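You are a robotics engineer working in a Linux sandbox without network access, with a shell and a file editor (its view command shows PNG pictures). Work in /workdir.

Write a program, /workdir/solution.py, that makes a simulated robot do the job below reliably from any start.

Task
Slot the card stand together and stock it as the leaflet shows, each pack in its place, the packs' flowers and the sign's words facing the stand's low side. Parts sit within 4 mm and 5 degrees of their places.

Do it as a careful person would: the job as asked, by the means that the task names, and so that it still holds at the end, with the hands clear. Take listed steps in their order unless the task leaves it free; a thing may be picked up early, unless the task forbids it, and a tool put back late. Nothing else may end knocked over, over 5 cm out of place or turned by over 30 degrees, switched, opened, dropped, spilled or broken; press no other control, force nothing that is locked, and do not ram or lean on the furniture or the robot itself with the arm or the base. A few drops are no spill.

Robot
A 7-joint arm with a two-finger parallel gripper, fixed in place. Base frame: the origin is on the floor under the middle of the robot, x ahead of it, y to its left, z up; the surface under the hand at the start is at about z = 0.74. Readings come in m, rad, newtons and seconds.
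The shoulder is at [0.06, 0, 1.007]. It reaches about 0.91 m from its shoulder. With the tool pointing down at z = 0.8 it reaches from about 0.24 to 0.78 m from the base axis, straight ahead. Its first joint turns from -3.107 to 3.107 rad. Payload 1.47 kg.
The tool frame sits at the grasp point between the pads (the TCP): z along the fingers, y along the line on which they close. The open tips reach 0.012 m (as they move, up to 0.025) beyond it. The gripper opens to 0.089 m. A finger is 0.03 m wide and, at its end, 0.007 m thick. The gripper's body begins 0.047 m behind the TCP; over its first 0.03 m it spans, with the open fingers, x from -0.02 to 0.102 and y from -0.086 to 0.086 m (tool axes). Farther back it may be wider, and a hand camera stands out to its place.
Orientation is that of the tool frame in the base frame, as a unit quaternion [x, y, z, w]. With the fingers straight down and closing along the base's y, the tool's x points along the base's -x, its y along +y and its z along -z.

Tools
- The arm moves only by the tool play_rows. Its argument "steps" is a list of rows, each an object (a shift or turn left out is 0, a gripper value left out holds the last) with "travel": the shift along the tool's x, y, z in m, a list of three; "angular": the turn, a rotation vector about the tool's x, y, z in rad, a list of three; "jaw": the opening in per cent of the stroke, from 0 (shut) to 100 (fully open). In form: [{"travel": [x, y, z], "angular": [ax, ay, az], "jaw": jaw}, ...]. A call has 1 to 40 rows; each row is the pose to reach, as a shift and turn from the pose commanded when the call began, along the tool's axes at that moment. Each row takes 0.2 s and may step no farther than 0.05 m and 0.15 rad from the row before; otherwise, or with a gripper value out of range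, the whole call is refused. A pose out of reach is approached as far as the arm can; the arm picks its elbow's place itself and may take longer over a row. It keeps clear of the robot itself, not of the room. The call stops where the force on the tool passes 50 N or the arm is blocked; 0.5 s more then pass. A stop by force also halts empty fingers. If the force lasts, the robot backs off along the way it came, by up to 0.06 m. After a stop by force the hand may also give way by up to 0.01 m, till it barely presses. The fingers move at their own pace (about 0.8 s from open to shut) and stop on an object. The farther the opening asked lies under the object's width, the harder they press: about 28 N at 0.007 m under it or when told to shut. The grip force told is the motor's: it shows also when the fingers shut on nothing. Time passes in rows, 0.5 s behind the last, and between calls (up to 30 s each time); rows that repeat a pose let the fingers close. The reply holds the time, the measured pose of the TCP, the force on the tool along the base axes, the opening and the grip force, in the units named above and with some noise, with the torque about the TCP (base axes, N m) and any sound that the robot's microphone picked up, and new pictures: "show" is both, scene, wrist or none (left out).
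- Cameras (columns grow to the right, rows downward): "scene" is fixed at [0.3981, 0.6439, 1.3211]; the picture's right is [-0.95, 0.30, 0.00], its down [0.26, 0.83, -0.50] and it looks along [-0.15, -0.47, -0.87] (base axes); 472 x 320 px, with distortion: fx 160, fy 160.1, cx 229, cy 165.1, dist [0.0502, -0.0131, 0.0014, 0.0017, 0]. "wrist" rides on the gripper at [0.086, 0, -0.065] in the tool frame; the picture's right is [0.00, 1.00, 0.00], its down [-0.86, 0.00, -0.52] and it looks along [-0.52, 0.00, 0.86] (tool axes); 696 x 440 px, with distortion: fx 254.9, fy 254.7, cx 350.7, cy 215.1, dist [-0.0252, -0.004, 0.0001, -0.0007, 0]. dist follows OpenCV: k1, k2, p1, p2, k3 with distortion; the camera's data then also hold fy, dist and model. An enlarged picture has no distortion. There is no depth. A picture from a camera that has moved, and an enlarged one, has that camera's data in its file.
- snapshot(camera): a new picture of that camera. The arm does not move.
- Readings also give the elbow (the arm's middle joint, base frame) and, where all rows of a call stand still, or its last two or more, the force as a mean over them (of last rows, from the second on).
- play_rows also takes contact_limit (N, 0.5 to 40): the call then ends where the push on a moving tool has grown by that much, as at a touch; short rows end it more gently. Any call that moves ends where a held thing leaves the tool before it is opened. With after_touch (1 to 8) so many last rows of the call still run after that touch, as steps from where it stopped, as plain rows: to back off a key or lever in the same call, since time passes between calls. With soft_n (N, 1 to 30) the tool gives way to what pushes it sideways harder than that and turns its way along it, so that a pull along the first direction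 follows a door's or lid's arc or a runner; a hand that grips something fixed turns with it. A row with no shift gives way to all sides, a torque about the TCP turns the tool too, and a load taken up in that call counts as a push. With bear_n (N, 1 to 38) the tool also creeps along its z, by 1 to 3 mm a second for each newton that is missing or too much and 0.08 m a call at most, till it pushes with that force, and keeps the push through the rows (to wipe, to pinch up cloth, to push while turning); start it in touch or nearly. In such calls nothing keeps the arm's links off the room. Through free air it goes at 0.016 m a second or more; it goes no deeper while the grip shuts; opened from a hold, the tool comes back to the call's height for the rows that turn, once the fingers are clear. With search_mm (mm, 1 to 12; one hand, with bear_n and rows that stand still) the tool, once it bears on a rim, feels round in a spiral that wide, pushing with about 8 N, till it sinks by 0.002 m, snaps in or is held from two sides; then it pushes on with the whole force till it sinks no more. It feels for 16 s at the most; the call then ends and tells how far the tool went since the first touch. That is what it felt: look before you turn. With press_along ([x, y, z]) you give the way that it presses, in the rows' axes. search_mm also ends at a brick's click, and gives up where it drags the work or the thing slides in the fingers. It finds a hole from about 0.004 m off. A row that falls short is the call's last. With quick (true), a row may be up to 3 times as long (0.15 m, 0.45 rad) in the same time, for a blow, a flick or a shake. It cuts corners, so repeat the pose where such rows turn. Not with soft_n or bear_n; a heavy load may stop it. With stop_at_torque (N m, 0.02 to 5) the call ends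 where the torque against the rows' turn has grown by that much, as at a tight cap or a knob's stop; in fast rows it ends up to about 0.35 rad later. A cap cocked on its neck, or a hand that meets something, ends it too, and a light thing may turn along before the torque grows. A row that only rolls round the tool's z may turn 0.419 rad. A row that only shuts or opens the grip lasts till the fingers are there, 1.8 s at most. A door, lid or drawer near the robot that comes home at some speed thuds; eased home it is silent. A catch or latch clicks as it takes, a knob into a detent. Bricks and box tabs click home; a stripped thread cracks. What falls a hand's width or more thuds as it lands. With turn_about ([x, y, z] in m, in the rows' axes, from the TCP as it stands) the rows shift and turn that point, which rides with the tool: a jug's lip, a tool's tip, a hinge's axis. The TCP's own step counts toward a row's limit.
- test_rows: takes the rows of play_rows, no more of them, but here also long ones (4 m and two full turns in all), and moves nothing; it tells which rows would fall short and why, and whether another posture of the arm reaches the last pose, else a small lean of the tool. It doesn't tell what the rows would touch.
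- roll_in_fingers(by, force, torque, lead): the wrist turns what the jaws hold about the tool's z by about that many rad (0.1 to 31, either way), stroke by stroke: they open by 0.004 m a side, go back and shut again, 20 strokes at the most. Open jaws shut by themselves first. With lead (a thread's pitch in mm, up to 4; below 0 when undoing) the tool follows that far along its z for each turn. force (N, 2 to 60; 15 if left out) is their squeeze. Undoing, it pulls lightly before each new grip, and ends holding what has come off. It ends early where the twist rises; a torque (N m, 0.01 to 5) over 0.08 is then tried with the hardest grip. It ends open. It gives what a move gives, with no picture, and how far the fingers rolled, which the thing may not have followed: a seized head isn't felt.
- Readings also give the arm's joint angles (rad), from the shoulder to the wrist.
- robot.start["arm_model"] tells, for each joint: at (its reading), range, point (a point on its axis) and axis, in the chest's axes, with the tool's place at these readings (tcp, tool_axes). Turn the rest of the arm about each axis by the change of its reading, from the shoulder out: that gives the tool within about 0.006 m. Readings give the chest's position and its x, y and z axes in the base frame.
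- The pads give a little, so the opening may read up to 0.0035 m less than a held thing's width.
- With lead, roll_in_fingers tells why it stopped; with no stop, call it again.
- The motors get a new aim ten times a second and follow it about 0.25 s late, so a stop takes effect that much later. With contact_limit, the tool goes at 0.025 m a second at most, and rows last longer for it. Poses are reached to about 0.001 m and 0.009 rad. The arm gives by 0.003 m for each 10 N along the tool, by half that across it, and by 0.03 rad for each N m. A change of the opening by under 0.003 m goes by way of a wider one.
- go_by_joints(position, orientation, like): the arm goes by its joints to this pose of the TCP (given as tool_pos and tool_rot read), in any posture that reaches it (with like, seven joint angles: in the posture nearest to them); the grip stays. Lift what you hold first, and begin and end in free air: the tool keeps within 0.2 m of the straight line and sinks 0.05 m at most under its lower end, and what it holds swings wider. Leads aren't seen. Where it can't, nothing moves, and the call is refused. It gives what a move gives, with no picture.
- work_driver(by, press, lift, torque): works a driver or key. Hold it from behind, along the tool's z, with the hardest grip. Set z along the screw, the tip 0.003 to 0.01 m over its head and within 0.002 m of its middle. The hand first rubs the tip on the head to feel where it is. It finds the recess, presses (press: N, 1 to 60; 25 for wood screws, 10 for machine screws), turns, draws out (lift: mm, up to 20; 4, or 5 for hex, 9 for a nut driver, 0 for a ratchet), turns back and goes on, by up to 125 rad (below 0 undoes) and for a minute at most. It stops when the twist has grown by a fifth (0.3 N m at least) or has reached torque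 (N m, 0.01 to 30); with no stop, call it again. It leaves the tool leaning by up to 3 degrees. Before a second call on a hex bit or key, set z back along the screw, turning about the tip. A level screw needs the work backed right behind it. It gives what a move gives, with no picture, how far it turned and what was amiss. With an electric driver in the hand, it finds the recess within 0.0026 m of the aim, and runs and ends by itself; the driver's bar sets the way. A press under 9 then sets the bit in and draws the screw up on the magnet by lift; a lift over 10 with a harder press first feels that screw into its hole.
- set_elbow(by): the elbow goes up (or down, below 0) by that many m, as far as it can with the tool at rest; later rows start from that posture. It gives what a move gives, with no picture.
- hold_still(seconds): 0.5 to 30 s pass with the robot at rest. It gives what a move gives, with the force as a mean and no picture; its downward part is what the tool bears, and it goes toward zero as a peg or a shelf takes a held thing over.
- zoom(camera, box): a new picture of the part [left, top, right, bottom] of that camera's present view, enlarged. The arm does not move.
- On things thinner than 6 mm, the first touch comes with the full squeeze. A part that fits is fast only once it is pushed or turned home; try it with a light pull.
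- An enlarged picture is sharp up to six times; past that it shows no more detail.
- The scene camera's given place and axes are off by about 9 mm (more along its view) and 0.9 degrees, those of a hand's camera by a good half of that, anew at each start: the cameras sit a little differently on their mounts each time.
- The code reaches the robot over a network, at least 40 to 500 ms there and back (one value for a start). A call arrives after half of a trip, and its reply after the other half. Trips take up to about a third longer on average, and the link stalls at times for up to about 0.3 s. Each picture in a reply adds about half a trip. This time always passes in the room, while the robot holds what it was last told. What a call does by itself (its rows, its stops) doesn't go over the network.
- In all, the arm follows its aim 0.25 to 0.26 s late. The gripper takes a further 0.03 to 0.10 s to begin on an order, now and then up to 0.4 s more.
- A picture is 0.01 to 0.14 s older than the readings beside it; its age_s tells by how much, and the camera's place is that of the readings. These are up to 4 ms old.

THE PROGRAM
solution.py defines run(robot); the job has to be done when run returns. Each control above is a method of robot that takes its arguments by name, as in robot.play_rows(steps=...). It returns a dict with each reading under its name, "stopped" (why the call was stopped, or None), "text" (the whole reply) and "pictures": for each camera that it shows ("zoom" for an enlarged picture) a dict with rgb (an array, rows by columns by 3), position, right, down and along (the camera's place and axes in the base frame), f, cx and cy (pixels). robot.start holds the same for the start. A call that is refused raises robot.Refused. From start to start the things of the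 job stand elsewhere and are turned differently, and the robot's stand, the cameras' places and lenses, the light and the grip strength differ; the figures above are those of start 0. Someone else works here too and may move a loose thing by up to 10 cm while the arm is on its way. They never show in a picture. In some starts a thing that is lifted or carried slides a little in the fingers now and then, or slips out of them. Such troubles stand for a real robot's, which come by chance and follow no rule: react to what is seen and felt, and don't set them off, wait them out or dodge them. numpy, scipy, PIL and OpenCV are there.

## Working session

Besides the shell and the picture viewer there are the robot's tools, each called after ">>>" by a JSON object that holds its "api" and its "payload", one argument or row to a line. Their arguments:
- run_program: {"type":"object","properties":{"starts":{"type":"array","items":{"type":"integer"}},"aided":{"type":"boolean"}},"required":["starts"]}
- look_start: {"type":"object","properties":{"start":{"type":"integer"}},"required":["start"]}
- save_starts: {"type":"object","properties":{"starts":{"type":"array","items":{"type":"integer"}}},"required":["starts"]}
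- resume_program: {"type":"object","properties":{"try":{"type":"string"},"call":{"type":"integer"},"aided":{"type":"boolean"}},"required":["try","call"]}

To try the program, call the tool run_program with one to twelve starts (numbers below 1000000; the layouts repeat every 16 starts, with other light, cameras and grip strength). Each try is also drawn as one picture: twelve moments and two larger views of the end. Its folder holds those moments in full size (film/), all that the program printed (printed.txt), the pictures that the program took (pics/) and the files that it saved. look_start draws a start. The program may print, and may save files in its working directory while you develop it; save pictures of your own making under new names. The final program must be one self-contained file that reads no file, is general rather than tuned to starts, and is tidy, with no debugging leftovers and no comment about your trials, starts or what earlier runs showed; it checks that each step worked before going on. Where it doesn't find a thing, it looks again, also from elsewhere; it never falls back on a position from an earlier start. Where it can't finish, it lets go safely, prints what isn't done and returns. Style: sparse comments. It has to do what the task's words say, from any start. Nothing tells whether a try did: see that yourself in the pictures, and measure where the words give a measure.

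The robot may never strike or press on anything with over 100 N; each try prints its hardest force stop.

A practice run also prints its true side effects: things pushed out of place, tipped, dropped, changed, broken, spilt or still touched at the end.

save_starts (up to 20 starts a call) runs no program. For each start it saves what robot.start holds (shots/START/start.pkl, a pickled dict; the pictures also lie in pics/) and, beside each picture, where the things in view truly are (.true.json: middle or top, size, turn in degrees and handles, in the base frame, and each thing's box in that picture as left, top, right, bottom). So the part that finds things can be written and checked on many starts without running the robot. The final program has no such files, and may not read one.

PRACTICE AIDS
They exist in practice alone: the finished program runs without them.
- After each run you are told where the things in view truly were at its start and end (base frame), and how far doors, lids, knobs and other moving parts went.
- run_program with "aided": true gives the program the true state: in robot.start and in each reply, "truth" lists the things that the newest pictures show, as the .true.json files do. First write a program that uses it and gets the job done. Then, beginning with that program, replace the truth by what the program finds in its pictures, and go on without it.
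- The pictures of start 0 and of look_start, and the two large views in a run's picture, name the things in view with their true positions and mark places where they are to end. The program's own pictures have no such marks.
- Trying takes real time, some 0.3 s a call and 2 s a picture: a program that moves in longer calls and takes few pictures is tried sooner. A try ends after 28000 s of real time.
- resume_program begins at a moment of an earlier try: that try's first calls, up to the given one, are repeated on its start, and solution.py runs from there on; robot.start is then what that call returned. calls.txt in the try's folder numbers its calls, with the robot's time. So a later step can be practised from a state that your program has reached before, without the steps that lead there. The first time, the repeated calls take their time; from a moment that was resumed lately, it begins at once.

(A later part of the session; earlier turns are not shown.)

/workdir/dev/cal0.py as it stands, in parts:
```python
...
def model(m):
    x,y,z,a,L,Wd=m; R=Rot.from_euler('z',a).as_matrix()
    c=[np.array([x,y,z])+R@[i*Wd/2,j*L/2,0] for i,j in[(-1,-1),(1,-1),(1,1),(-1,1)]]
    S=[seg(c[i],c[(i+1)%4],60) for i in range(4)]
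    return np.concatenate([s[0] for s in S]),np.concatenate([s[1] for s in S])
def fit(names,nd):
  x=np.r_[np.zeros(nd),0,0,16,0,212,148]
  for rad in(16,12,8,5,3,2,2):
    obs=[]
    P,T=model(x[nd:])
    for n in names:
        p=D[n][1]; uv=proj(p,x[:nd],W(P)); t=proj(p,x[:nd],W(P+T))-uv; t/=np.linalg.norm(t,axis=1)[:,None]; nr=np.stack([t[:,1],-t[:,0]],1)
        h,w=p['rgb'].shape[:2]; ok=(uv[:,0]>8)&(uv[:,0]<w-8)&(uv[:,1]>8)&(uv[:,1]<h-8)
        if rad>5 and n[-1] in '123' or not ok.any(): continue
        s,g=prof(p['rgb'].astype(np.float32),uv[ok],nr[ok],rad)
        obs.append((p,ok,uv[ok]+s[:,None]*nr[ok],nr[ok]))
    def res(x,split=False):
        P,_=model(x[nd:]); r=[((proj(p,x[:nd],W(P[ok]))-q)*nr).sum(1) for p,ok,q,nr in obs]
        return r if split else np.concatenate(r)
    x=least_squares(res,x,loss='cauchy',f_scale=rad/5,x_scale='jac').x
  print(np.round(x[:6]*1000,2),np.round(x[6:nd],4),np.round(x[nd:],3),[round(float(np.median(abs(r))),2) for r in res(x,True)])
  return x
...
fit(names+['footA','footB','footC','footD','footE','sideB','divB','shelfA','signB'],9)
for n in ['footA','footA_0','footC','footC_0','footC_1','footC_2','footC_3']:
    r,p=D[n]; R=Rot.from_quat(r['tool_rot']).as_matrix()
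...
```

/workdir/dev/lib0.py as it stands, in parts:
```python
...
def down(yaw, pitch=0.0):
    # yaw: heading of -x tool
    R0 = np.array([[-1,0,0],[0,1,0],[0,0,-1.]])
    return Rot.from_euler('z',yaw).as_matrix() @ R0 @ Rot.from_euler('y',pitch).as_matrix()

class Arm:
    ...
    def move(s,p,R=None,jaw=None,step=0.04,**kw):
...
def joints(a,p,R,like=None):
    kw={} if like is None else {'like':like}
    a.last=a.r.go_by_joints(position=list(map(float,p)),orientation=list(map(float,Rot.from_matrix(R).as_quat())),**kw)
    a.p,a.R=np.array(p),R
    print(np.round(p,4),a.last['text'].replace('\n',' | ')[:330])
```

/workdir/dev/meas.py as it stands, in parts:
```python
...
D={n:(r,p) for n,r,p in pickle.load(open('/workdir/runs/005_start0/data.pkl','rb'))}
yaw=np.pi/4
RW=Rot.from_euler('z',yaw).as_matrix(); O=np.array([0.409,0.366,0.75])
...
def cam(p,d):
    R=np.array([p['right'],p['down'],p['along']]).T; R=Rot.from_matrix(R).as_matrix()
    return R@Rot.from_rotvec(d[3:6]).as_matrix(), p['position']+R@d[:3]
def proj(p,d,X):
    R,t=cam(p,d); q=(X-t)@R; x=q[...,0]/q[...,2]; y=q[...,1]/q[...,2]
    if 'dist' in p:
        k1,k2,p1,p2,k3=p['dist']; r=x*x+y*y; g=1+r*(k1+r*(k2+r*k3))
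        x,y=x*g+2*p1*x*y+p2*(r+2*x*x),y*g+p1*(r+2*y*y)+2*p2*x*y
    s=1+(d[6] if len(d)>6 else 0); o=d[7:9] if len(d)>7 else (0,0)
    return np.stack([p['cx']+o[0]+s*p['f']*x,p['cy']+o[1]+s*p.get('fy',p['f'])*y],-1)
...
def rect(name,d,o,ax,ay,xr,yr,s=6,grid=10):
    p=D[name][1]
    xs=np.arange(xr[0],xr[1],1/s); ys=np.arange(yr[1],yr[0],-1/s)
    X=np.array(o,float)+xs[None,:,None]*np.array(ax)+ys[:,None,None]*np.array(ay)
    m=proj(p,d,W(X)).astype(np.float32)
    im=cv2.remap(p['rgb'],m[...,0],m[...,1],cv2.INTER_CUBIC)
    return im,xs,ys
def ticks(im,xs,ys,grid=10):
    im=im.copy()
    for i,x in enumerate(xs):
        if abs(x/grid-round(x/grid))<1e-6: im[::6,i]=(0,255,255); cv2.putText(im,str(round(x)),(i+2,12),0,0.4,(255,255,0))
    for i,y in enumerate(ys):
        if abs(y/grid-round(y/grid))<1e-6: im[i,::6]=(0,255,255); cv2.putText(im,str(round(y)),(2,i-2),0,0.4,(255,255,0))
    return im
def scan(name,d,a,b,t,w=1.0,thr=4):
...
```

```bash
cd /workdir/dev; cat > t.py <<'EOF'
from meas import *
np.set_printoptions(precision=2,suppress=True,linewidth=160)
a=np.arcsin(0.5168)
CAM_R=np.array([[0,1,0],[-np.cos(a),0,-np.sin(a)],[-np.sin(a),0,np.cos(a)]]).T
am=pickle.load(open('/workdir/shots/0/start.pkl','rb'))['arm_model']
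def fk(q):
    R=np.eye(3);t=np.zeros(3)
    for i in range(7):
        Ri=Rot.from_rotvec(np.array(am['axis'][i])/np.linalg.norm(am['axis'][i])*(q[i]-am['at'][i])).as_matrix(); c=np.array(am['point'][i])
        t=t+R@(c-Ri@c); R=R@Ri
    return R@am['tcp']+t+[0,0,1.007],R@np.array(am['tool_axes']).T
for n,(r,p) in D.items():
    if '_' in n: continue
    R=Rot.from_quat(r['tool_rot']).as_matrix(); C,_=cam(p,np.zeros(6)); R2=C@CAM_R.T
    pf,Rf=fk(r['joint angles'])
    print(n.ljust(7),1000*(p['position']-R2@[0.086,0,-0.065]-r['tool_pos']),1000*Rot.from_matrix(R2@R.T).as_rotvec(),1000*Rot.from_matrix(R.T@R2).as_rotvec(),'fk',1000*(pf-r['tool_pos']),1000*Rot.from_matrix(Rf@R.T).as_rotvec())
EOF
python3 t.py
```

```text
footA   [-1.29 -0.8  -0.19] [-0.36  1.7   0.52] [-0.68  1.65 -0.33] fk [ 0.01 -0.35 -0.43] [-1.7   0.63 -0.06]
footB   [-1.17 -0.29  0.03] [-1.17  0.54 -0.04] [ 1.21 -0.44 -0.02] fk [-0.47  0.04  0.28] [-0.06  0.02 -1.1 ]
footC   [-0.87 -0.74  0.19] [-0.11  1.69 -0.73] [ 0.86 -1.28  1.02] fk [-0.18 -0.81 -0.69] [ 0.3   1.47 -1.72]
footD   [-0.69 -0.94  0.1 ] [-0.23  0.64  0.29] [-0.58 -0.29 -0.35] fk [ 0.42 -0.62  0.31] [-0.2  -1.82 -1.1 ]
footE   [-1.07 -0.58 -0.27] [0.03 3.32 0.8 ] [-1.86  2.73  0.87] fk [0.16 0.22 0.47] [1.37 1.25 0.08]
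sideA   [-1.07 -0.49 -0.24] [-1.17  0.83  0.82] [ 0.36 -0.23 -1.6 ] fk [-0.76  0.49  0.01] [-0.41  0.64  1.2 ]
sideB   [-1.12 -0.38  0.12] [-0.44  0.89  0.98] [-0.16  0.87 -1.08] fk [-0.23  0.33 -0.27] [-0.67  0.32  0.35]
sideC   [-1.05 -0.31  0.06] [-0.51  0.77  0.36] [ 0.97  0.2  -0.08] fk [-0.18  0.21  0.71] [ 1.54 -0.61  1.2 ]
divA    [-0.73 -0.49 -0.12] [-2.27  1.45  0.78] [ 1.6  -0.41 -2.27] fk [0.01 0.33 0.05] [-1.31  0.65  1.28]
divB    [-1.   -0.5  -0.11] [0.31 1.48 0.36] [-1.1   1.07  0.25] fk [0.19 0.08 0.49] [ 0.49 -0.72 -0.21]
signA   [-1.21 -0.52  0.02] [-0.37  1.39  0.14] [-0.68  1.24  0.28] fk [-0.31 -1.    0.32] [ 0.   -0.22 -2.78]
signB   [-0.55 -0.46  0.05] [-0.02  2.22  0.67] [ 1.61 -1.58 -0.52] fk [ 0.44  0.   -0.05] [ 0.07 -0.19  1.67]
shelfA  [-0.82 -0.38  0.09] [-1.04  3.58  0.31] [ 1.81 -3.27  0.21] fk [ 0.43 -0.04  0.19] [ 0.08  1.07 -0.01]
panelA  [-0.98 -0.44 -0.11] [0.66 0.73 0.47] [-1.04  0.05  0.35] fk [0.08 0.53 0.74] [ 1.9  -1.54  0.21]
panelB  [-0.84 -0.54  0.05] [0.18 2.62 1.13] [-2.49 -1.24  0.64] fk [-0.44 -0.04 -0.05] [-0.03  1.05  0.99]
```

```bash
cd /workdir/dev; sed -i 's/^yaw=np.pi\/4/for _r,_p in D.values(): _p["cx"]-=0.5; _p["cy"]-=0.5\nyaw=np.pi\/4/' meas.py; python3 - <<'EOF'
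s=open('cal0.py').read()
s=s.replace("x,y,z,a,L,Wd=m; R=Rot.from_euler('z',a).as_matrix()","x,y,z,a,L,Wd,b,c=m; R=Rot.from_rotvec(np.array([b,c,a])/1000).as_matrix()").replace("212,148]","212,148,0,0]")
s=s[:s.index("for n in ['footA','footA_0'")]
s=s.replace("from meas import *","from meas import *\nnp.set_printoptions(suppress=True,linewidth=200)")
open('cal0.py','w').write(s)
EOF
python3 cal0.py
cat > t.py <<'EOF'
from meas import *
d=np.load('../d0/d.npy')
a=ticks(*rect('sideA_0',d,(0,-148,0),(1,0,0),(0,0,1),(10,150),(-5,145),s=6),10)
b=ticks(*rect('divA_0',d,(0,-146,0),(1,0,0),(0,0,1),(-145,-100),(-5,145),s=6),10)
c=ticks(*rect('signA_0',d,(-62,0,0),(0,1,0),(0,0,1),(-420,-260),(-5,45),s=6),10)
e=ticks(*rect('panelA_0',d,(20,0,0),(0,1,0),(0,0,1),(170,330),(-5,95),s=6),10)
Image.fromarray(np.hstack([a,b,np.vstack([c,e])])).save('../pics/m.png')
EOF
python3 t.py
```

```text
[-1.66 -1.66  2.68 -4.7   3.44  1.22] [] [ -1.426   0.854  17.007   1.859 208.74  145.161   0.395   0.881] [0.13, 0.13, 0.11, 0.08, 0.14, 0.22, 0.24, 0.13]
[-1.67 -1.53  2.62 -4.4   3.31  1.52] [-0.0023 -0.0259 -0.2706] [ -1.418   0.839  17.034   1.476 209.27  145.492   0.732   1.067] [0.13, 0.11, 0.11, 0.09, 0.12, 0.28, 0.23, 0.12]
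[-2.78 -2.05  4.16 -4.73  7.2   3.38] [] [ -1.419   0.708  15.571   1.211 208.521 144.914   0.758   2.229] [0.15, 0.22, 0.1, 0.12, 0.1]
[-30.34 -19.87   5.88 147.71 103.99  56.29] [ -0.1834   1.989  -65.3198] [  -3.515    1.838   26.97     9.825  251.082  174.77    20.758 -126.584] [0.94, 0.18, 0.28, 1.06, 0.23]
[-1.68 -1.63  2.49 -5.2   2.81  2.09] [-0.0037 -0.3172 -0.2846] [ -1.448   0.831  17.073   0.821 209.601 145.711   1.024   0.458] [0.13, 0.1, 0.11, 0.1, 0.11, 0.35, 0.14, 0.15, 0.07, 0.23, 0.41, 0.11, 0.83, 0.15, 0.17, 0.08, 0.15]
```

View /workdir/pics/m.png

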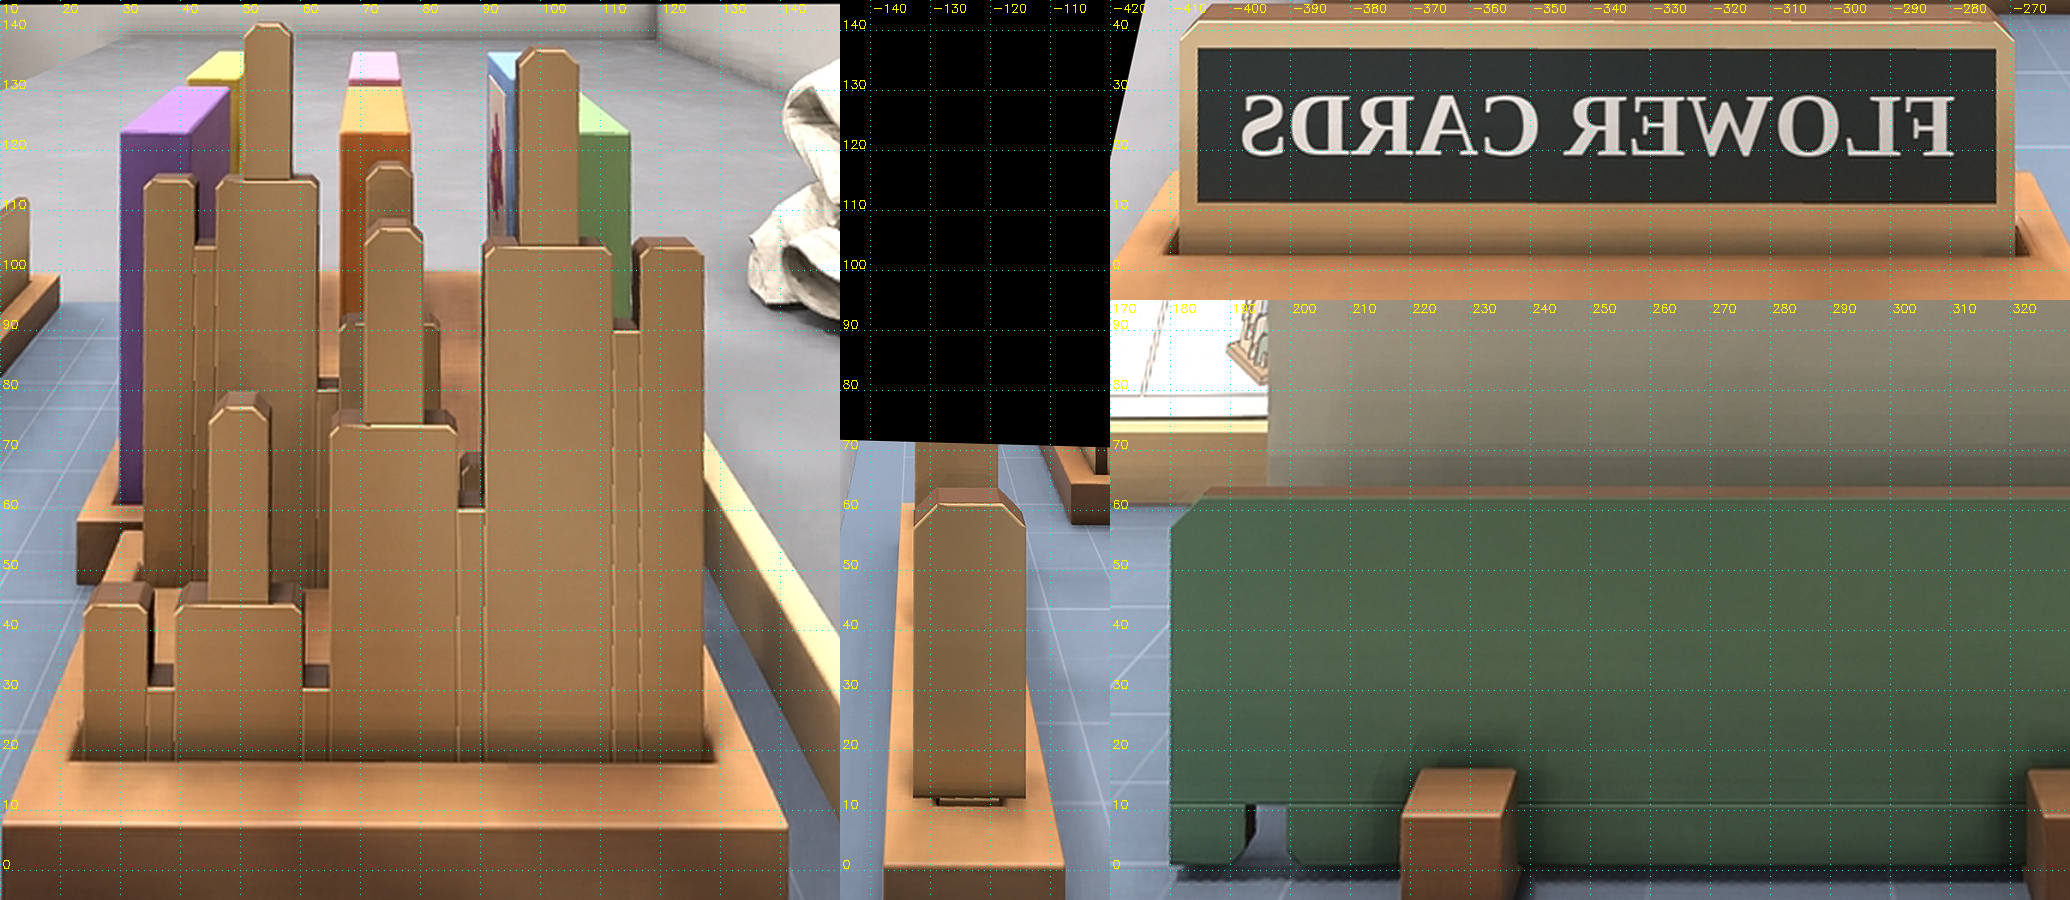

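```bash
cd /workdir/dev; cat > t.py <<'EOF'
from meas import *
d=np.load('../d0/d.npy')
X,Y,Z=np.eye(3)
print('side top v'); scan('sideC_0',d,(101,-160,136.7),(101,-140,136.7),X); scan('sideC_0',d,(75.5,-160,106.7),(75.5,-140,106.7),X); scan('sideC_0',d,(50,-160,76.7),(50,-140,76.7),X); scan('sideC_0',d,(29,-160,44),(29,-140,44),X)
scan('sideC_0',d,(75.5,-205,106.7),(75.5,-188,106.7),X)
v=-148.3
for z in (36,50,66,82,96,120): print(z,end=' '); scan('sideA_0',d,(18,v,z),(132,v,z),Z,thr=7)
for z in (36,50,66): print(z,end=' '); scan('sideA_1',d,(18,v,z),(88,v,z),Z,thr=7)
for z in (82,96,120): print(z,end=' '); scan('sideA_2',d,(66,v,z),(132,v,z),Z,thr=7)
for u in (29,37,43,50,62.7,68.5,75.5): print(u,end=' '); scan('sideA_1',d,(u,v,22),(u,v,79),X,w=0.6,thr=7)
for u in (75.5,88.5,94,101,114,122): print(u,end=' '); scan('sideA_0',d,(u,v,55),(u,v,140),X,w=0.6,thr=7)
print('div'); scan('divA_0',d,(-140,-146,30),(-105,-146,30),Z,thr=6); scan('divA_0',d,(-123,-146,5),(-123,-146,66),X,thr=6);scan('divA_0',d,(-135,-146,11.2),(-110,-146,11.2),Z,w=0.1,thr=4)
print('foot')
for n in ('footC_0','footB_0','footD_0','footA_0'):
  for z in (17,15.5):
    scan(n,d,(0,-110,z),(0,110,z),X,w=10,thr=5)
for n in ('footC_0','footA_0'):
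    scan(n,d,(-80,0,17),(80,0,17),Y,w=10,thr=5);scan(n,d,(-80,-82.5,17),(80,-82.5,17),Y,w=1,thr=5);scan(n,d,(-61.5,-110,17),(-61.5,110,17),X,w=1,thr=5)
a=ticks(*rect('footC_1',d,(0,0,17),(0,1,0),(1,0,0),(50,110),(-80,-35),s=10),5)
b=ticks(*rect('footC_2',d,(0,0,17),(0,1,0),(1,0,0),(-110,-50),(-80,-35),s=10),5)
c=ticks(*rect('footC_3',d,(0,0,17),(0,1,0),(1,0,0),(70,110),(30,75),s=10),5)
e=ticks(*rect('shelfA_0',d,(0,0,16),(0,1,0),(1,0,0),(180,380),(-95,-55),s=8),10)
f=ticks(*rect('shelfA_1',d,(0,0,16),(0,1,0),(1,0,0),(260,300),(-90,-60),s=10),5)
g=ticks(*rect('shelfA_2',d,(0,0,16),(0,1,0),(1,0,0),(175,225),(-95,-65),s=10),5)
h=ticks(*rect('panelA_1',d,(19,0,0),(0,1,0),(0,0,1),(170,240),(-5,25),s=10),5)
Image.fromarray(np.vstack([np.hstack([a,b,c]),e,np.hstack([f,g,h])])).save('../pics/m.png')
EOF
python3 t.py
```

```text
side top v
sideC_0 [(-157.44, 8), (-157.18, 69), (-156.88, 33), (-154.68, 4), (-154.38, 48), (-154.0, 23), (-148.86, 21), (-148.38, 40), (-147.94, 5), (-147.4, 4), (-142.62, 17), (-142.18, 15)]
sideC_0 [(-159.84, 20), (-159.4, 30), (-156.92, 7), (-156.66, 11), (-154.72, 5), (-154.34, 33), (-153.94, 26), (-148.72, 33), (-148.36, 114), (-148.0, 9), (-145.62, 59), (-143.24, 8)]
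sideC_0 [(-159.04, 23), (-158.38, 30), (-157.98, 20), (-157.52, 34), (-156.58, 5), (-156.28, 6), (-154.3, 26), (-153.88, 26), (-148.66, 33), (-148.3, 101), (-147.94, 5), (-147.66, 8), (-142.2, 37), (-141.74, 54)]
sideC_0 [(-158.64, 14), (-157.88, 15), (-157.12, 45), (-156.48, 35), (-156.02, 28), (-155.46, 36), (-154.22, 38), (-153.8, 28), (-153.36, 5), (-148.7, 32), (-148.22, 95), (-147.74, 10), (-147.34, 5), (-145.1, 5), (-142.12, 4)]
sideC_0 [(-203.8, 9), (-203.32, 10), (-201.84, 51), (-200.76, 5), (-200.3, 78), (-199.9, 27), (-194.74, 32), (-194.34, 66), (-194.02, 26), (-193.74, 4), (-188.2, 17)]
36 sideA_0 [(18.3, 9), (19.12, 11), (21.8, 34), (23.76, 63), (34.4, 109), (35.58, 156), (36.22, 19), (39.1, 33), (60.16, 58), (60.78, 102), (61.3, 15), (61.72, 7), (64.98, 33), (85.56, 17), (86.14, 32), (86.74, 25), (90.14, 20), (90.64, 38), (91.24, 18), (111.5, 17), (112.0, 40), (112.58, 26), (116.04, 16), (116.6, 38), (117.1, 24), (126.64, 15), (127.3, 102), (128.06, 66)]
50 sideA_0 [(22.6, 93), (27.6, 94), (32.66, 51), (33.9, 19), (41.68, 15), (42.16, 23), (42.68, 8), (44.58, 77), (45.24, 18), (54.6, 69), (55.28, 31), (62.26, 18), (62.76, 24), (63.3, 10), (64.74, 77), (65.32, 24), (85.68, 21), (86.2, 36), (86.8, 18), (90.18, 20), (90.7, 44), (91.22, 23), (111.5, 12), (112.08, 38), (112.6, 30), (115.94, 14), (116.54, 33), (117.12, 29), (127.12, 23)]
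66 sideA_0 [(26.44, 27), (29.7, 94), (33.68, 63), (34.18, 27), (41.56, 7), (42.16, 21), (42.68, 21), (43.94, 10), (44.62, 75), (45.18, 26), (54.62, 75), (55.3, 58), (55.86, 8), (62.12, 10), (62.66, 22), (63.24, 21), (64.86, 58), (65.4, 23), (86.52, 67), (87.04, 44), (88.02, 19), (89.54, 8), (90.08, 52), (90.72, 143), (91.26, 40), (111.68, 22), (112.18, 41), (112.7, 20), (116.1, 16), (116.64, 40), (117.14, 26), (126.72, 19), (127.4, 131), (131.64, 26)]
82 sideA_0 [(29.16, 20), (29.78, 100), (33.7, 57), (41.68, 11), (42.16, 27), (42.7, 19), (45.38, 24), (45.86, 34), (46.36, 11), (62.64, 57), (63.22, 55), (64.32, 7), (66.68, 29), (70.56, 44), (71.18, 20), (80.5, 37), (82.84, 18), (83.38, 78), (89.58, 18), (90.12, 112), (90.74, 101), (91.3, 27), (111.54, 12), (112.12, 38), (112.64, 31), (116.16, 22), (116.66, 34), (117.24, 15), (126.76, 21), (127.38, 86)]
96 sideA_0 [(19.2, 10), (19.8, 137), (20.5, 16), (29.84, 107), (33.76, 55), (34.34, 25), (41.82, 18), (42.28, 32), (42.76, 14), (45.2, 10), (45.78, 27), (46.28, 25), (62.02, 8), (62.54, 58), (63.14, 90), (63.7, 16), (65.9, 10), (66.58, 67), (67.58, 13), (70.6, 51), (71.22, 20), (80.1, 16), (80.64, 11), (89.56, 15), (90.16, 88), (90.76, 86), (91.34, 25), (111.92, 19), (114.84, 28), (115.34, 92), (116.62, 110), (117.2, 24), (126.76, 16), (127.38, 108), (127.98, 13)]
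120 sideA_0 [(29.2, 10), (29.88, 107), (41.34, 14), (41.88, 13), (48.24, 30), (49.2, 17), (49.88, 40), (50.86, 19), (58.16, 71), (58.68, 150), (59.34, 13), (66.56, 98), (78.46, 117), (79.12, 15), (91.06, 52), (92.0, 83), (93.46, 78), (94.18, 57), (95.72, 54), (96.5, 77), (97.08, 21), (106.22, 18), (114.6, 13), (115.18, 115)]
36 sideA_1 [(22.0, 15), (23.86, 41), (34.12, 8), (34.56, 77), (35.48, 11), (35.76, 130), (39.04, 22), (60.0, 9), (60.46, 60), (60.82, 84), (61.1, 11), (64.96, 17), (86.06, 9), (86.36, 36), (86.66, 16)]
50 sideA_1 [(22.64, 68), (27.62, 29), (32.66, 21), (33.56, 14), (33.98, 13), (41.98, 9), (42.28, 23), (42.54, 11), (44.78, 63), (45.1, 18), (54.32, 10), (54.74, 57), (55.3, 30), (62.56, 14), (62.86, 27), (63.16, 14), (64.96, 57), (65.24, 18), (86.1, 11), (86.4, 37), (86.7, 15)]
66 sideA_1 [(26.42, 11), (29.76, 65), (30.2, 10), (33.8, 46), (34.08, 16), (42.04, 13), (42.32, 30), (42.6, 15), (44.56, 8), (44.8, 64), (45.08, 17), (54.36, 9), (54.78, 60), (55.36, 50), (55.62, 8), (62.58, 15), (62.84, 40), (63.1, 18), (65.0, 49), (65.26, 17), (86.14, 13), (86.36, 42), (86.6, 102), (86.96, 53)]
82 sideA_2 [(66.14, 13), (66.4, 18), (66.7, 18), (70.72, 46), (71.02, 19), (80.64, 27), (83.08, 19), (83.38, 64), (89.98, 14), (90.24, 99), (90.84, 93), (91.18, 23), (111.94, 12), (112.26, 41), (112.58, 22), (116.4, 13), (116.76, 37), (117.08, 17), (127.14, 14), (127.46, 83)]
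96 sideA_2 [(66.5, 51), (66.86, 8), (67.06, 7), (70.72, 54), (71.04, 18), (80.3, 11), (80.66, 17), (90.28, 53), (90.88, 79), (91.18, 22), (112.28, 12), (115.1, 81), (115.36, 117), (116.76, 95), (117.08, 20), (127.12, 15), (127.46, 89)]
120 sideA_2 [(66.54, 82), (78.5, 113), (91.16, 71), (91.46, 50), (91.88, 76), (92.38, 7), (93.54, 42), (94.18, 76), (94.42, 38), (95.04, 19), (95.86, 24), (96.64, 75), (96.94, 20), (106.58, 14), (115.2, 89)]
29 sideA_1 [(43.88, 60), (44.28, 99), (44.58, 29), (47.96, 52), (52.32, 12), (52.86, 12), (53.46, 10), (54.0, 11), (58.02, 65), (58.44, 21), (60.7, 72), (61.0, 9), (76.68, 17), (76.96, 15)]
37 sideA_1 [(29.88, 50), (30.32, 122), (30.62, 27), (34.42, 71), (46.84, 73), (48.78, 7)]
43 sideA_1 [(43.74, 7), (44.0, 78), (44.26, 106), (44.54, 27), (47.96, 38)]
50 sideA_1 [(43.86, 61), (44.2, 121), (44.72, 24), (76.68, 51), (77.14, 113), (77.38, 31)]
62.7 sideA_1 [(29.92, 51), (30.22, 111), (30.52, 28), (34.38, 46), (46.78, 34), (48.7, 8)]
68.5 sideA_1 [(73.64, 8), (73.88, 78), (74.12, 110), (74.34, 33), (76.8, 24)]
75.5 sideA_1 [(73.76, 55), (74.06, 146), (74.58, 25)]
75.5 sideA_0 [(72.9, 13), (73.58, 109), (74.16, 142), (74.7, 29), (105.8, 10), (106.42, 90), (107.02, 89), (107.52, 18), (108.6, 48), (116.8, 87), (117.38, 53), (118.26, 56), (122.54, 71), (130.6, 122), (131.7, 117), (136.4, 77), (138.28, 21), (138.9, 13), (139.7, 13)]
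88.5 sideA_0 [(58.9, 10), (59.48, 106), (60.14, 141), (60.78, 28), (63.1, 10), (66.74, 14), (67.82, 10), (69.64, 32), (82.68, 7), (88.42, 10), (99.76, 34), (130.2, 7), (138.2, 23), (138.88, 13), (139.72, 11)]
94 sideA_0 [(103.46, 45), (103.94, 60), (104.42, 12), (105.52, 16), (106.66, 7), (110.84, 10), (113.04, 7), (114.18, 12), (120.1, 14), (128.92, 15), (130.0, 22), (132.96, 40), (136.34, 90), (138.28, 22), (138.88, 14), (139.74, 9)]
101 sideA_0 [(102.7, 8), (103.36, 89), (103.9, 135), (104.44, 45), (135.66, 10), (136.28, 96), (136.82, 80), (138.26, 21), (138.92, 14)]
114 sideA_0 [(88.68, 8), (89.34, 90), (89.88, 137), (90.42, 16), (92.02, 9), (121.88, 8), (122.56, 98), (123.72, 29), (130.7, 7), (135.66, 10), (137.56, 13), (138.3, 15), (138.92, 14)]
122 sideA_0 [(103.32, 76), (103.86, 79), (104.36, 18), (105.5, 70), (127.7, 7), (129.68, 8), (134.08, 7), (135.8, 16), (137.7, 13), (139.12, 14)]
div
divA_0 [(-136.36, 68), (-132.88, 76), (-114.44, 12), (-114.08, 83), (-113.6, 36), (-106.86, 11), (-106.26, 9)]
divA_0 [(10.22, 11), (10.64, 92), (11.64, 68), (12.04, 92), (12.48, 29), (13.5, 10), (14.72, 6), (60.76, 80), (61.18, 119), (61.48, 19), (63.78, 32)]
divA_0 [(-133.82, 5), (-133.08, 9), (-130.68, 6), (-129.78, 29), (-129.08, 57), (-128.56, 51), (-128.18, 18), (-118.32, 10), (-117.98, 24), (-117.3, 21), (-116.5, 5), (-115.26, 4), (-114.04, 11)]
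foot
footC_0 [(-109.36, 25), (-108.5, 27), (-103.5, 62), (-86.9, 51), (-80.02, 79), (-78.72, 53), (80.42, 58), (81.32, 32), (82.1, 90), (82.98, 5), (86.22, 21), (88.66, 52), (89.76, 7), (105.2, 44)]
footC_0 [(-109.34, 27), (-104.3, 62), (-87.58, 51), (-80.64, 79), (-79.34, 53), (81.0, 58), (81.9, 32), (82.7, 90), (83.58, 5), (86.84, 21), (89.3, 52), (90.42, 7), (105.96, 44)]
footB_0 [(-106.08, 22), (-104.66, 28), (-103.36, 52), (-87.78, 10), (-85.9, 57), (-80.02, 18), (-78.44, 129), (-77.22, 14), (82.02, 43), (83.34, 58), (85.88, 6), (88.16, 20), (89.54, 49), (102.86, 172)]
footB_0 [(-107.18, 22), (-105.76, 28), (-104.46, 52), (-88.78, 10), (-86.9, 57), (-80.98, 18), (-79.4, 129), (-78.16, 14), (81.92, 43), (83.26, 58), (85.8, 6), (88.1, 20), (89.48, 49), (102.88, 172)]
footD_0 [(-104.86, 147), (-103.96, 87), (-87.6, 59), (-86.02, 53), (-84.8, 77), (-78.82, 56), (80.78, 46), (85.1, 11), (88.48, 29), (105.24, 22)]
footD_0 [(-105.06, 147), (-104.16, 87), (-87.72, 59), (-86.16, 53), (-84.92, 77), (-78.9, 56), (81.46, 46), (85.8, 11), (89.2, 29), (106.06, 22)]
footA_0 [(-103.48, 61), (-86.62, 32), (-82.48, 6), (-81.04, 40), (-79.18, 58), (80.5, 52), (82.66, 46), (86.46, 29), (88.94, 28), (105.18, 41)]
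footA_0 [(-104.12, 59), (-87.16, 33), (-83.04, 5), (-81.54, 39), (-79.7, 56), (81.0, 51), (83.2, 47), (87.0, 28), (89.48, 28), (105.84, 40)]
footC_0 [(-74.04, 37), (-72.46, 10), (-63.04, 23), (-58.96, 65), (-57.08, 6), (60.92, 21), (71.16, 76), (75.12, 22), (75.78, 15), (78.48, 179)]
footC_0 [(-73.6, 34), (-69.9, 6), (-45.56, 41), (-42.32, 6), (57.9, 27), (58.96, 39), (60.2, 39), (61.82, 11), (71.28, 70), (75.26, 26), (75.9, 19), (78.52, 175)]
footC_0 [(-109.46, 27), (-108.56, 29), (-103.48, 46), (-65.44, 44), (-64.1, 51), (65.1, 36), (66.34, 43), (97.96, 6), (105.12, 42)]
footA_0 [(-79.52, 16), (-78.82, 15), (-75.82, 19), (-73.94, 31), (-72.86, 15), (-64.24, 26), (-61.82, 26), (-61.28, 13), (-60.76, 12), (-59.86, 33), (60.84, 9), (71.04, 51)]
footA_0 [(-79.3, 17), (-78.66, 21), (-75.98, 21), (-73.8, 55), (-72.9, 7), (-44.96, 78), (59.58, 40), (61.52, 17), (71.16, 41)]
footA_0 [(-103.56, 43), (-96.42, 6), (-65.2, 29), (-64.28, 35), (-60.76, 17), (-55.38, 5), (61.48, 5), (62.2, 33), (66.62, 44), (67.52, 10), (95.84, 10), (98.84, 10)]
```

View /workdir/pics/m.png

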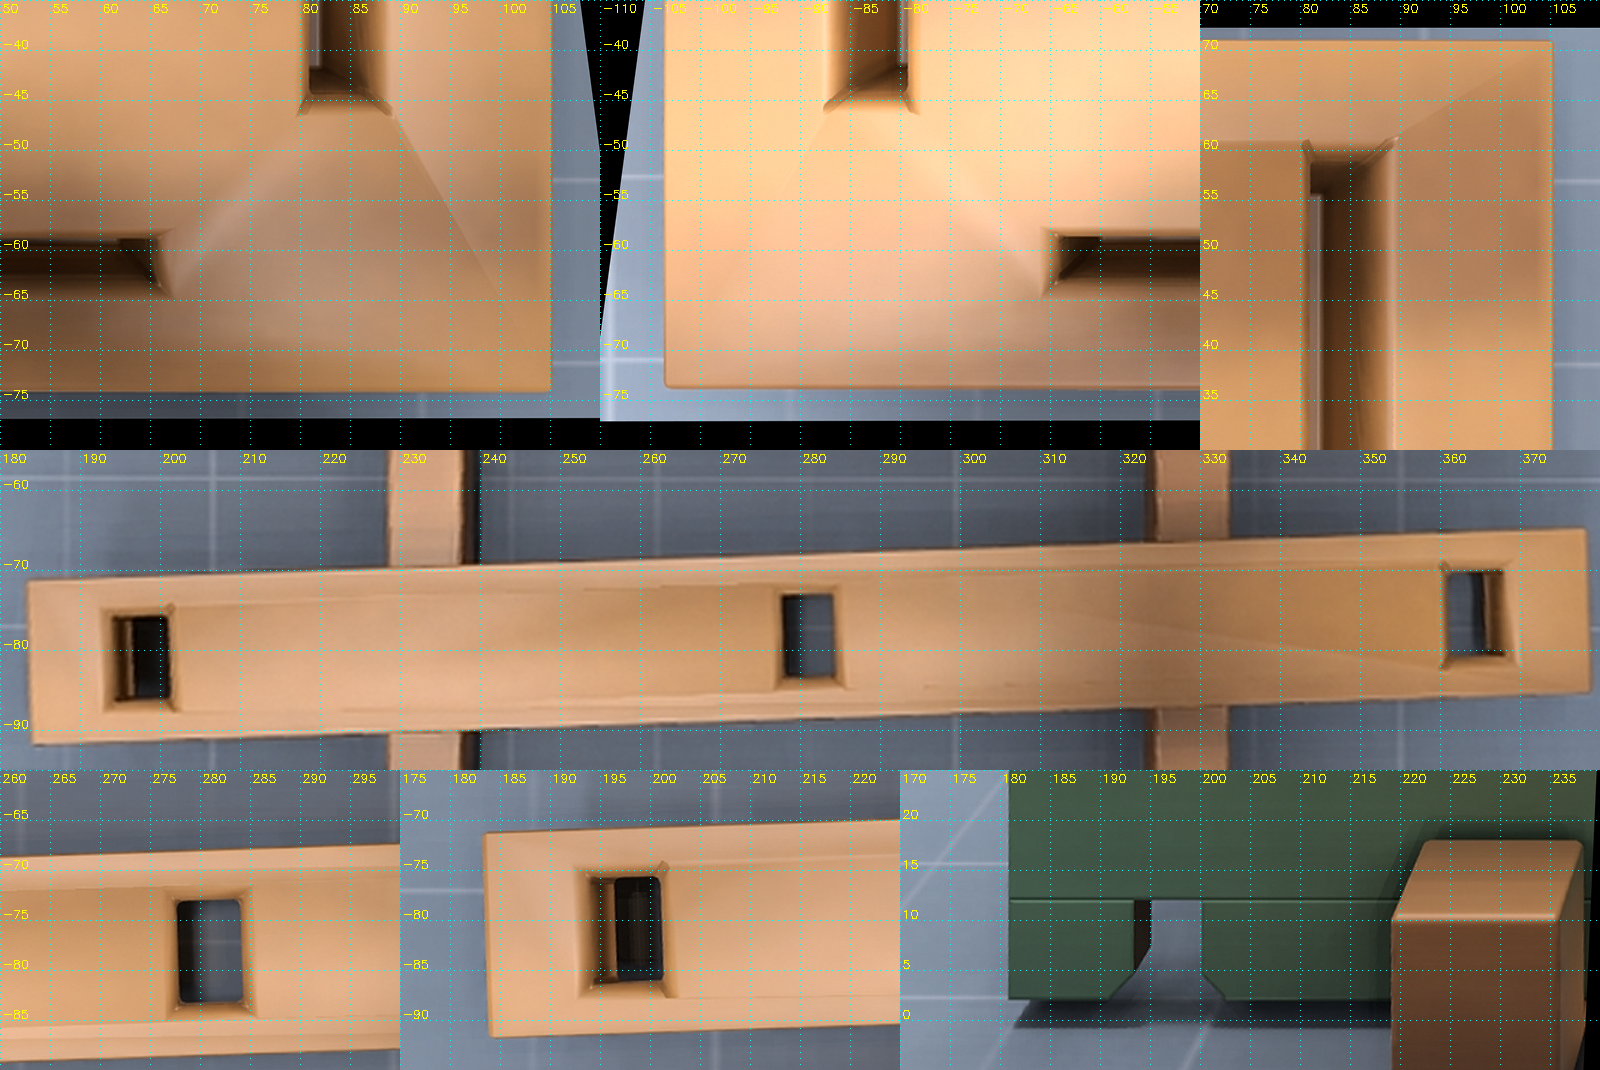

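```bash
cd /workdir; cat dev/lib0.py > solution.py; cat >> solution.py <<'EOF'

def run(robot):
    a=Arm(robot)
    c=robot.start['pictures']['scene']
    data=[]
    p=c['position']+0.27*c['along']+0.05*c['down']
    for name,x in(('yz',c['along']),('xz',c['right'])):
        z=c['down']; R=Rot.from_matrix(np.array([x,np.cross(z,x),z]).T).as_matrix()
        joints(a,p,R)
        for jaw in ((100,30,5) if name=='yz' else (5,)):
            a.move(p,R,jaw=jaw); r=robot.hold_still(seconds=1.0)
            z=robot.zoom(camera='scene',box=[229-105,165-75,229+105,165+65])
            data.append((f'{name}{jaw}',{k:r[k] for k in('tool_pos','tool_rot','joint angles','finger_gap')},z['pictures']['zoom']))
    z=robot.zoom(camera='wrist',box=[0,0,696,440]); print(z['text'],[k for k in z])
    data.append(('w5',{k:r[k] for k in('tool_pos','tool_rot','joint angles','finger_gap')},z['pictures']['zoom']))
    pickle.dump(data,open('data.pkl','wb'))
    R=down(-np.pi/4); p=np.array([0.41,0.37,1.0])
    joints(a,p,R,like=[0.8,0,0,1.8,0,1.3,-1.5])
    def rep(t):
        r=a.last; print('E',t,np.round(1000*(np.array(r['tool_pos'])-a.p),2),np.round(1000*(Rot.from_quat(r['tool_rot'])*Rot.from_matrix(a.R).inv()).as_rotvec(),1),r['force'],r['finger_gap'])
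    rep('joints')
    a.move(p-[0,0,0.1]); rep('down')
    a.last=robot.hold_still(seconds=1.0); rep('hold')
    a.last=robot.hold_still(seconds=3.0); rep('hold')
    for d in [(0.3,0,0)]*3+[(-0.3,0,0)]*4+[(0,0.5,0)]*2+[(0,-0.5,0)]*3+[(0,0,-10)]*2+[(0,0,5),(0,0,-5)]:
        a.move(a.p+np.array(d)/1000); rep(d)
    a.move([a.p[0],a.p[1],0.80],jaw=0); rep('low')
    a.move([a.p[0],a.p[1],0.78],step=0.001,contact_limit=3); rep('touch'); print('E',a.last['stopped'])
    a.last=robot.hold_still(seconds=1.0); rep('hold')
    for d in [(0,0,-0.5)]*3+[(1,0,0)]*6:
        a.move(a.p+np.array(d)/1000); rep(a.last['tool_pos'])
    a.move([a.p[0],a.p[1],0.85]); rep('up')
    U=np.array([1,1,0])/2**.5
    a.move(np.array([0.409,0.366,0.85])-0.1*U)
    a.move(np.array([0.409,0.366,0.782])-0.09*U)
    a.move(np.array([0.409,0.366,0.782])-0.07*U,step=0.001,contact_limit=10); rep(a.last['stopped'])
    a.move(np.array([0.409,0.366,0.782])-0.09*U)
    a.move(np.array([0.409,0.366,0.82])-0.09*U,jaw=100)
    a.move(np.array([0.409,0.366,0.82]))
EOF
```

```text
(no output)
```

>>> {"api": "run_program", "payload": {
  "starts": [0]
}}

```text
start 0: the program ran to its end; ended at 62 s after 54 calls; force stops 0; side effects: none; picture: runs/006_start0/film.png
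truly, at the start (base frame, m): stepped side middle [0.571, 0.313, 0.819], turned 45.0 degrees; stepped side middle [0.603, 0.281, 0.819], turned -135.0 degrees; low panel middle [0.226, 0.58, 0.782], turned -45.0 degrees; tall panel middle [0.252, 0.606, 0.797], turned -45.0 degrees; tall panel middle [0.279, 0.632, 0.797], turned -45.0 degrees; tall panel middle [0.305, 0.658, 0.797], turned -45.0 degrees; stand shelf middle [0.189, 0.542, 0.761], turned -44.0 degrees; divider middle [0.429, 0.174, 0.782], turned 45.0 degrees; stand shelf middle [0.156, 0.51, 0.761], turned -47.0 degrees; divider middle [0.46, 0.142, 0.782], turned 45.0 degrees; stand shelf middle [0.124, 0.477, 0.761], turned -44.0 degrees; divider middle [0.492, 0.11, 0.782], turned 45.0 degrees; pink card pack middle [0.721, 0.159, 0.804], turned -45.0 degrees; green card pack middle [0.692, 0.265, 0.804], turned -45.0 degrees; yellow card pack middle [0.682, 0.12, 0.804], turned -45.0 degrees; blue card pack middle [0.759, 0.198, 0.804], turned -45.0 degrees
truly, at the end (base frame, m): stepped side middle [0.571, 0.313, 0.819], turned 45.0 degrees; stepped side middle [0.603, 0.281, 0.819], turned -135.0 degrees; low panel middle [0.226, 0.58, 0.782], turned -45.0 degrees; tall panel middle [0.252, 0.606, 0.797], turned -45.0 degrees; tall panel middle [0.279, 0.632, 0.797], turned -45.0 degrees; tall panel middle [0.305, 0.658, 0.797], turned -45.0 degrees; stand shelf middle [0.189, 0.542, 0.761], turned -44.0 degrees; stand shelf middle [0.156, 0.51, 0.761], turned -47.0 degrees; divider middle [0.46, 0.142, 0.782], turned 45.0 degrees; stand shelf middle [0.124, 0.477, 0.761], turned -44.0 degrees; divider middle [0.492, 0.11, 0.782], turned 45.0 degrees; pink card pack middle [0.721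, 0.159, 0.804], turned -45.0 degrees; green card pack middle [0.692, 0.265, 0.804], turned -45.0 degrees; yellow card pack middle [0.682, 0.12, 0.804], turned -45.0 degrees; blue card pack middle [0.759, 0.198, 0.804], turned -45.0 degrees; purple card pack middle [0.614, 0.187, 0.804], turned -45.0 degrees
 0.0, 0.0], [0.0, 1.0, 0.0], [0.0, 0.0, 1.0]]
[0.3454 0.3024 0.782 ] clock: 53.9 | tool_pos: [0.3455, 0.3025, 0.7827] | tool_rot: [0.381, 0.925, -0.001, 0.0] | force: [0.3, 0.1, -0.1] | wrist_torque: [-0.03, 0.01, 0.0] | finger_gap: 0.0 | grip_force: 22.5 | joint angles: [0.709, 0.171, 0.103, 2.445, -0.035, 0.529, -1.518] | elbow: [0.131, 0.069, 1.2877] | joints allow a turn about the tool's z of: [4.712, -1.571] | chest position: [-0.0001, -0.0, 1.007] | chest axes: [[1.0, 0.0, 0.0], [0.0, 1.0, 0.0], [0.0, 0.0, 1.0]]
[0.3595 0.3165 0.782 ] clock: 58.7 | tool_pos: [0.3599, 0.3169, 0.7817] | tool_rot: [0.381, 0.925, 0.0, 0.0] | force: [-0.1, -0.9, 0.3] | wrist_torque: [0.0, -0.01, 0.01] | finger_gap: 0.0 | grip_force: 23.4 | joint angles: [0.709, 0.225, 0.101, 2.372, -0.045, 0.546, -1.513] | elbow: [0.1452, 0.0788, 1.28] | joints allow a turn about the tool's z of: [5.411, -2.269] | chest position: [-0.0001, -0.0, 1.007] | chest axes: [[1.0, 0.0, 0.0], [0.0, 1.0, 0.0], [0.0, 0.0, 1.0]]
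E None [ 0.4  0.4 -0.3] [0. 0. 0.] [-0.1, -0.9, 0.3] 0.0
[0.3454 0.3024 0.782 ] clock: 59.4 | tool_pos: [0.3452, 0.3029, 0.7816] | tool_rot: [0.381, 0.925, 0.001, 0.0] | force: [-0.6, 1.0, 1.1] | wrist_torque: [0.0, -0.03, -0.03] | finger_gap: 0.0 | grip_force: 22.7 | joint angles: [0.705, 0.173, 0.108, 2.449, -0.038, 0.52, -1.515] | elbow: [0.1344, 0.0677, 1.2865] | joints allow a turn about the tool's z of: [4.712, -1.571] | chest position: [-0.0001, -0.0, 1.007] | chest axes: [[1.0, 0.0, 0.0], [0.0, 1.0, 0.0], [0.0, 0.0, 1.0]]
[0.3454 0.3024 0.82  ] clock: 60.4 | tool_pos: [0.3453, 0.3034, 0.8202] | tool_rot: [0.381, 0.925, -0.001, 0.002] | force: [0.0, 0.1, -0.4] | wrist_torque: [-0.02, 0.01, -0.01] | finger_gap: 0.0814 | grip_force: 0.1 | joint angles: [0.696, 0.073, 0.12, 2.429, -0.021, 0.639, -1.527] | elbow: [0.1099, 0.0509, 1.2965] | joints allow a turn about the tool's z of: [4.538, -1.571] | chest position: [-0.0001, -0.0, 1.007] | chest axes: [[1.0, 0.0, 0.0], [0.0, 1.0, 0.0], [0.0, 0.0, 1.0]]
[0.409 0.366 0.82 ] clock: 61.6 | tool_pos: [0.409, 0.3675, 0.8203] | tool_rot: [0.381, 0.925, -0.002, 0.002] | force: [0.1, -0.8, 1.0] | wrist_torque: [-0.02, -0.02, 0.04] | finger_gap: 0.0889 | grip_force: 0.0 | joint angles: [0.7, 0.328, 0.117, 2.075, -0.063, 0.744, -1.503] | elbow: [0.165, 0.1009, 1.2676] | joints allow a turn about the tool's z of: [5.236, -2.094] | chest position: [-0.0001, -0.0, 1.007] | chest axes: [[1.0, 0.0, 0.0], [0.0, 1.0, 0.0], [0.0, 0.0, 1.0]]
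```

```bash
cd /workdir; grep -E "^E|times" runs/006*/printed.txt | cut -c1-250; cd dev; cat > t.py <<'EOF'
from meas import *
G=pickle.load(open('../runs/006_start0/data.pkl','rb'))
ims=[]
for n,r,p in G[:4]:
    R=Rot.from_quat(r['tool_rot']).as_matrix(); s=3
    xs=np.arange(-90,90,1/s) if n[0]=='y' else np.arange(-60,120,1/s); ys=np.arange(-150,40,1/s)
    X=np.array(r['tool_pos'])+(xs[None,:,None]*R[:,1 if n[0]=='y' else 0]+ys[:,None,None]*R[:,2])/1000
    m=proj(p,np.zeros(6),X).astype(np.float32)
    im=cv2.remap(p['rgb'],m[...,0],m[...,1],cv2.INTER_CUBIC); im=(255*(im/255)**0.6).astype(np.uint8)
    ims.append(ticks(im,xs,ys,20)); print(r['finger_gap'])
Image.fromarray(np.hstack(ims)).save('../pics/m.png')
Image.fromarray(G[4][2]['rgb']).save('../pics/m2.png'); print({k:v for k,v in G[4][2].items() if k!='rgb'})
EOF
python3 t.py
```

```text
0.86 times; it has an f, cx and cy of its own ['stopped', 'text', '0.86 times; it has an f, cx and cy of its own', 'pictures']
E joints [-0.5 -0.3  0.1] [0. 0. 4.] [-0.2, 0.6, -0.5] 0.0048
E down [-0.5  0.9  0.9] [-1.8  0.8  4. ] [0.0, -0.4, 0.9] 0.0048
E hold [-0.6  0.2 -0.2] [0. 0. 4.] [0.8, -0.5, 0.5] 0.0048
E hold [-0.6  0.1 -0.3] [0. 0. 4.] [-0.5, -0.1, 0.8] 0.0048
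E (0.3, 0, 0) [-0.9  0.1 -0.3] [0. 0. 4.] [0.3, 0.4, -0.3] 0.0048
E (0.3, 0, 0) [-0.2 -0.1 -0.1] [0. 0. 4.] [-0.7, 0.6, -0.3] 0.0048
E (0.3, 0, 0) [-0.6 -0.1 -0.2] [0. 0. 4.] [0.4, 0.0, 0.2] 0.0048
E (-0.3, 0, 0) [-0.3  0.  -0.2] [0. 0. 4.] [-0.6, -0.8, 0.2] 0.0048
E (-0.3, 0, 0) [ 0.  -0.1 -0.2] [0. 0. 4.] [0.6, -0.1, 0.1] 0.0048
E (-0.3, 0, 0) [ 0.3  0.  -0.2] [0. 0. 4.] [0.0, -0.7, 0.0] 0.0048
E (-0.3, 0, 0) [-0.5  0.1 -0.3] [0. 0. 4.] [1.0, 0.4, -0.7] 0.0048
E (0, 0.5, 0) [-0.4 -0.4 -0.2] [0. 0. 4.] [0.1, 0.1, -0.5] 0.0048
E (0, 0.5, 0) [0.  0.1 0. ] [0. 0. 4.] [-0.1, 0.7, 0.4] 0.0048
E (0, -0.5, 0) [ 0.   0.4 -0.1] [0. 0. 4.] [0.4, -0.4, -0.8] 0.0048
E (0, -0.5, 0) [ 0.4 -0.1 -0.1] [0. 0. 4.] [0.1, 0.8, -0.6] 0.0048
E (0, -0.5, 0) [0.3 0.5 0. ] [0. 0. 4.] [0.5, -0.2, 0.0] 0.0048
E (0, 0, -10) [ 0.4 -0.1 -0.1] [0. 0. 4.] [-0.4, -0.6, -0.1] 0.0048
E (0, 0, -10) [0.6 0.1 0.3] [0. 0. 4.] [-0.9, 1.1, 0.2] 0.0048
E (0, 0, 5) [ 0.3  0.  -0.5] [0. 0. 4.] [0.7, 0.1, 0.5] 0.0048
E (0, 0, -5) [0.7 0.4 0.6] [0. 0. 4.] [0.6, 0.1, 0.7] 0.0048
E low [ 0.2 -0.1  0.5] [0. 0. 4.] [-0.1, -0.1, 0.2] 0.0
E touch [0. 0. 0.] [0. 0. 0.] [0.2, -0.4, 0.1] 0.0
E stopped in row 13: the force on the tool changed by as much as was asked; the commanded pose now lies on the row's line, as far along as the tool got
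E hold [0.1 0.1 0. ] [0. 0. 0.] [-0.1, 0.4, 0.1] 0.0
E [0.4095, 0.3696, 0.7914] [0.1 0.2 0.5] [0. 0. 0.] [0.3, -0.6, 3.1] 0.0
E [0.4095, 0.3696, 0.7914] [0.1 0.2 1. ] [0. 0. 0.] [-1.3, -0.1, 2.1] 0.0
E [0.4095, 0.3696, 0.7913] [0.1 0.2 1.4] [0. 0. 0.] [-0.7, -1.0, 4.7] 0.0
E [0.4096, 0.3696, 0.7913] [-0.8  0.2  1.4] [-1.8  0.8  0. ] [-2.8, -0.9, 4.2] 0.0
E [0.4105, 0.3696, 0.791] [-0.9  0.2  1.1] [0.  0.  1.8] [-2.7, -1.3, 4.1] 0.0
E [0.4116, 0.3699, 0.7912] [-0.8  0.5  1.3] [0. 0. 0.] [-3.0, -0.5, 4.9] 0.0
E [0.4127, 0.37, 0.7911] [-0.7  0.6  1.2] [0. 0. 0.] [-3.3, -0.8, 4.9] 0.0
E [0.4138, 0.3699, 0.7913] [-0.6  0.5  1.4] [0. 0. 0.] [-2.9, 0.0, 5.4] 0.0
E [0.4147, 0.3701, 0.7911] [-0.7  0.7  1.2] [0. 0. 0.] [-2.9, 0.0, 5.8] 0.0
E up [-0.3 -0.3 -0.6] [0. 0. 0.] [-0.4, -0.2, -0.1] 0.0
E None [ 0.4  0.4 -0.3] [0. 0. 0.] [-0.1, -0.9, 0.3] 0.0
0.0889
0.0264
0.0048
0.0048
{'position': array([0.2709, 0.53  , 1.0946]), 'right': array([0.1551, 0.4704, 0.8687]), 'down': array([ 0.6795, -0.6891,  0.2519]), 'along': array([ 0.7171,  0.5512, -0.4265]), 'f': 218.8, 'cx': 349.5, 'cy': 214.4, 'age_s': 0.022}
```

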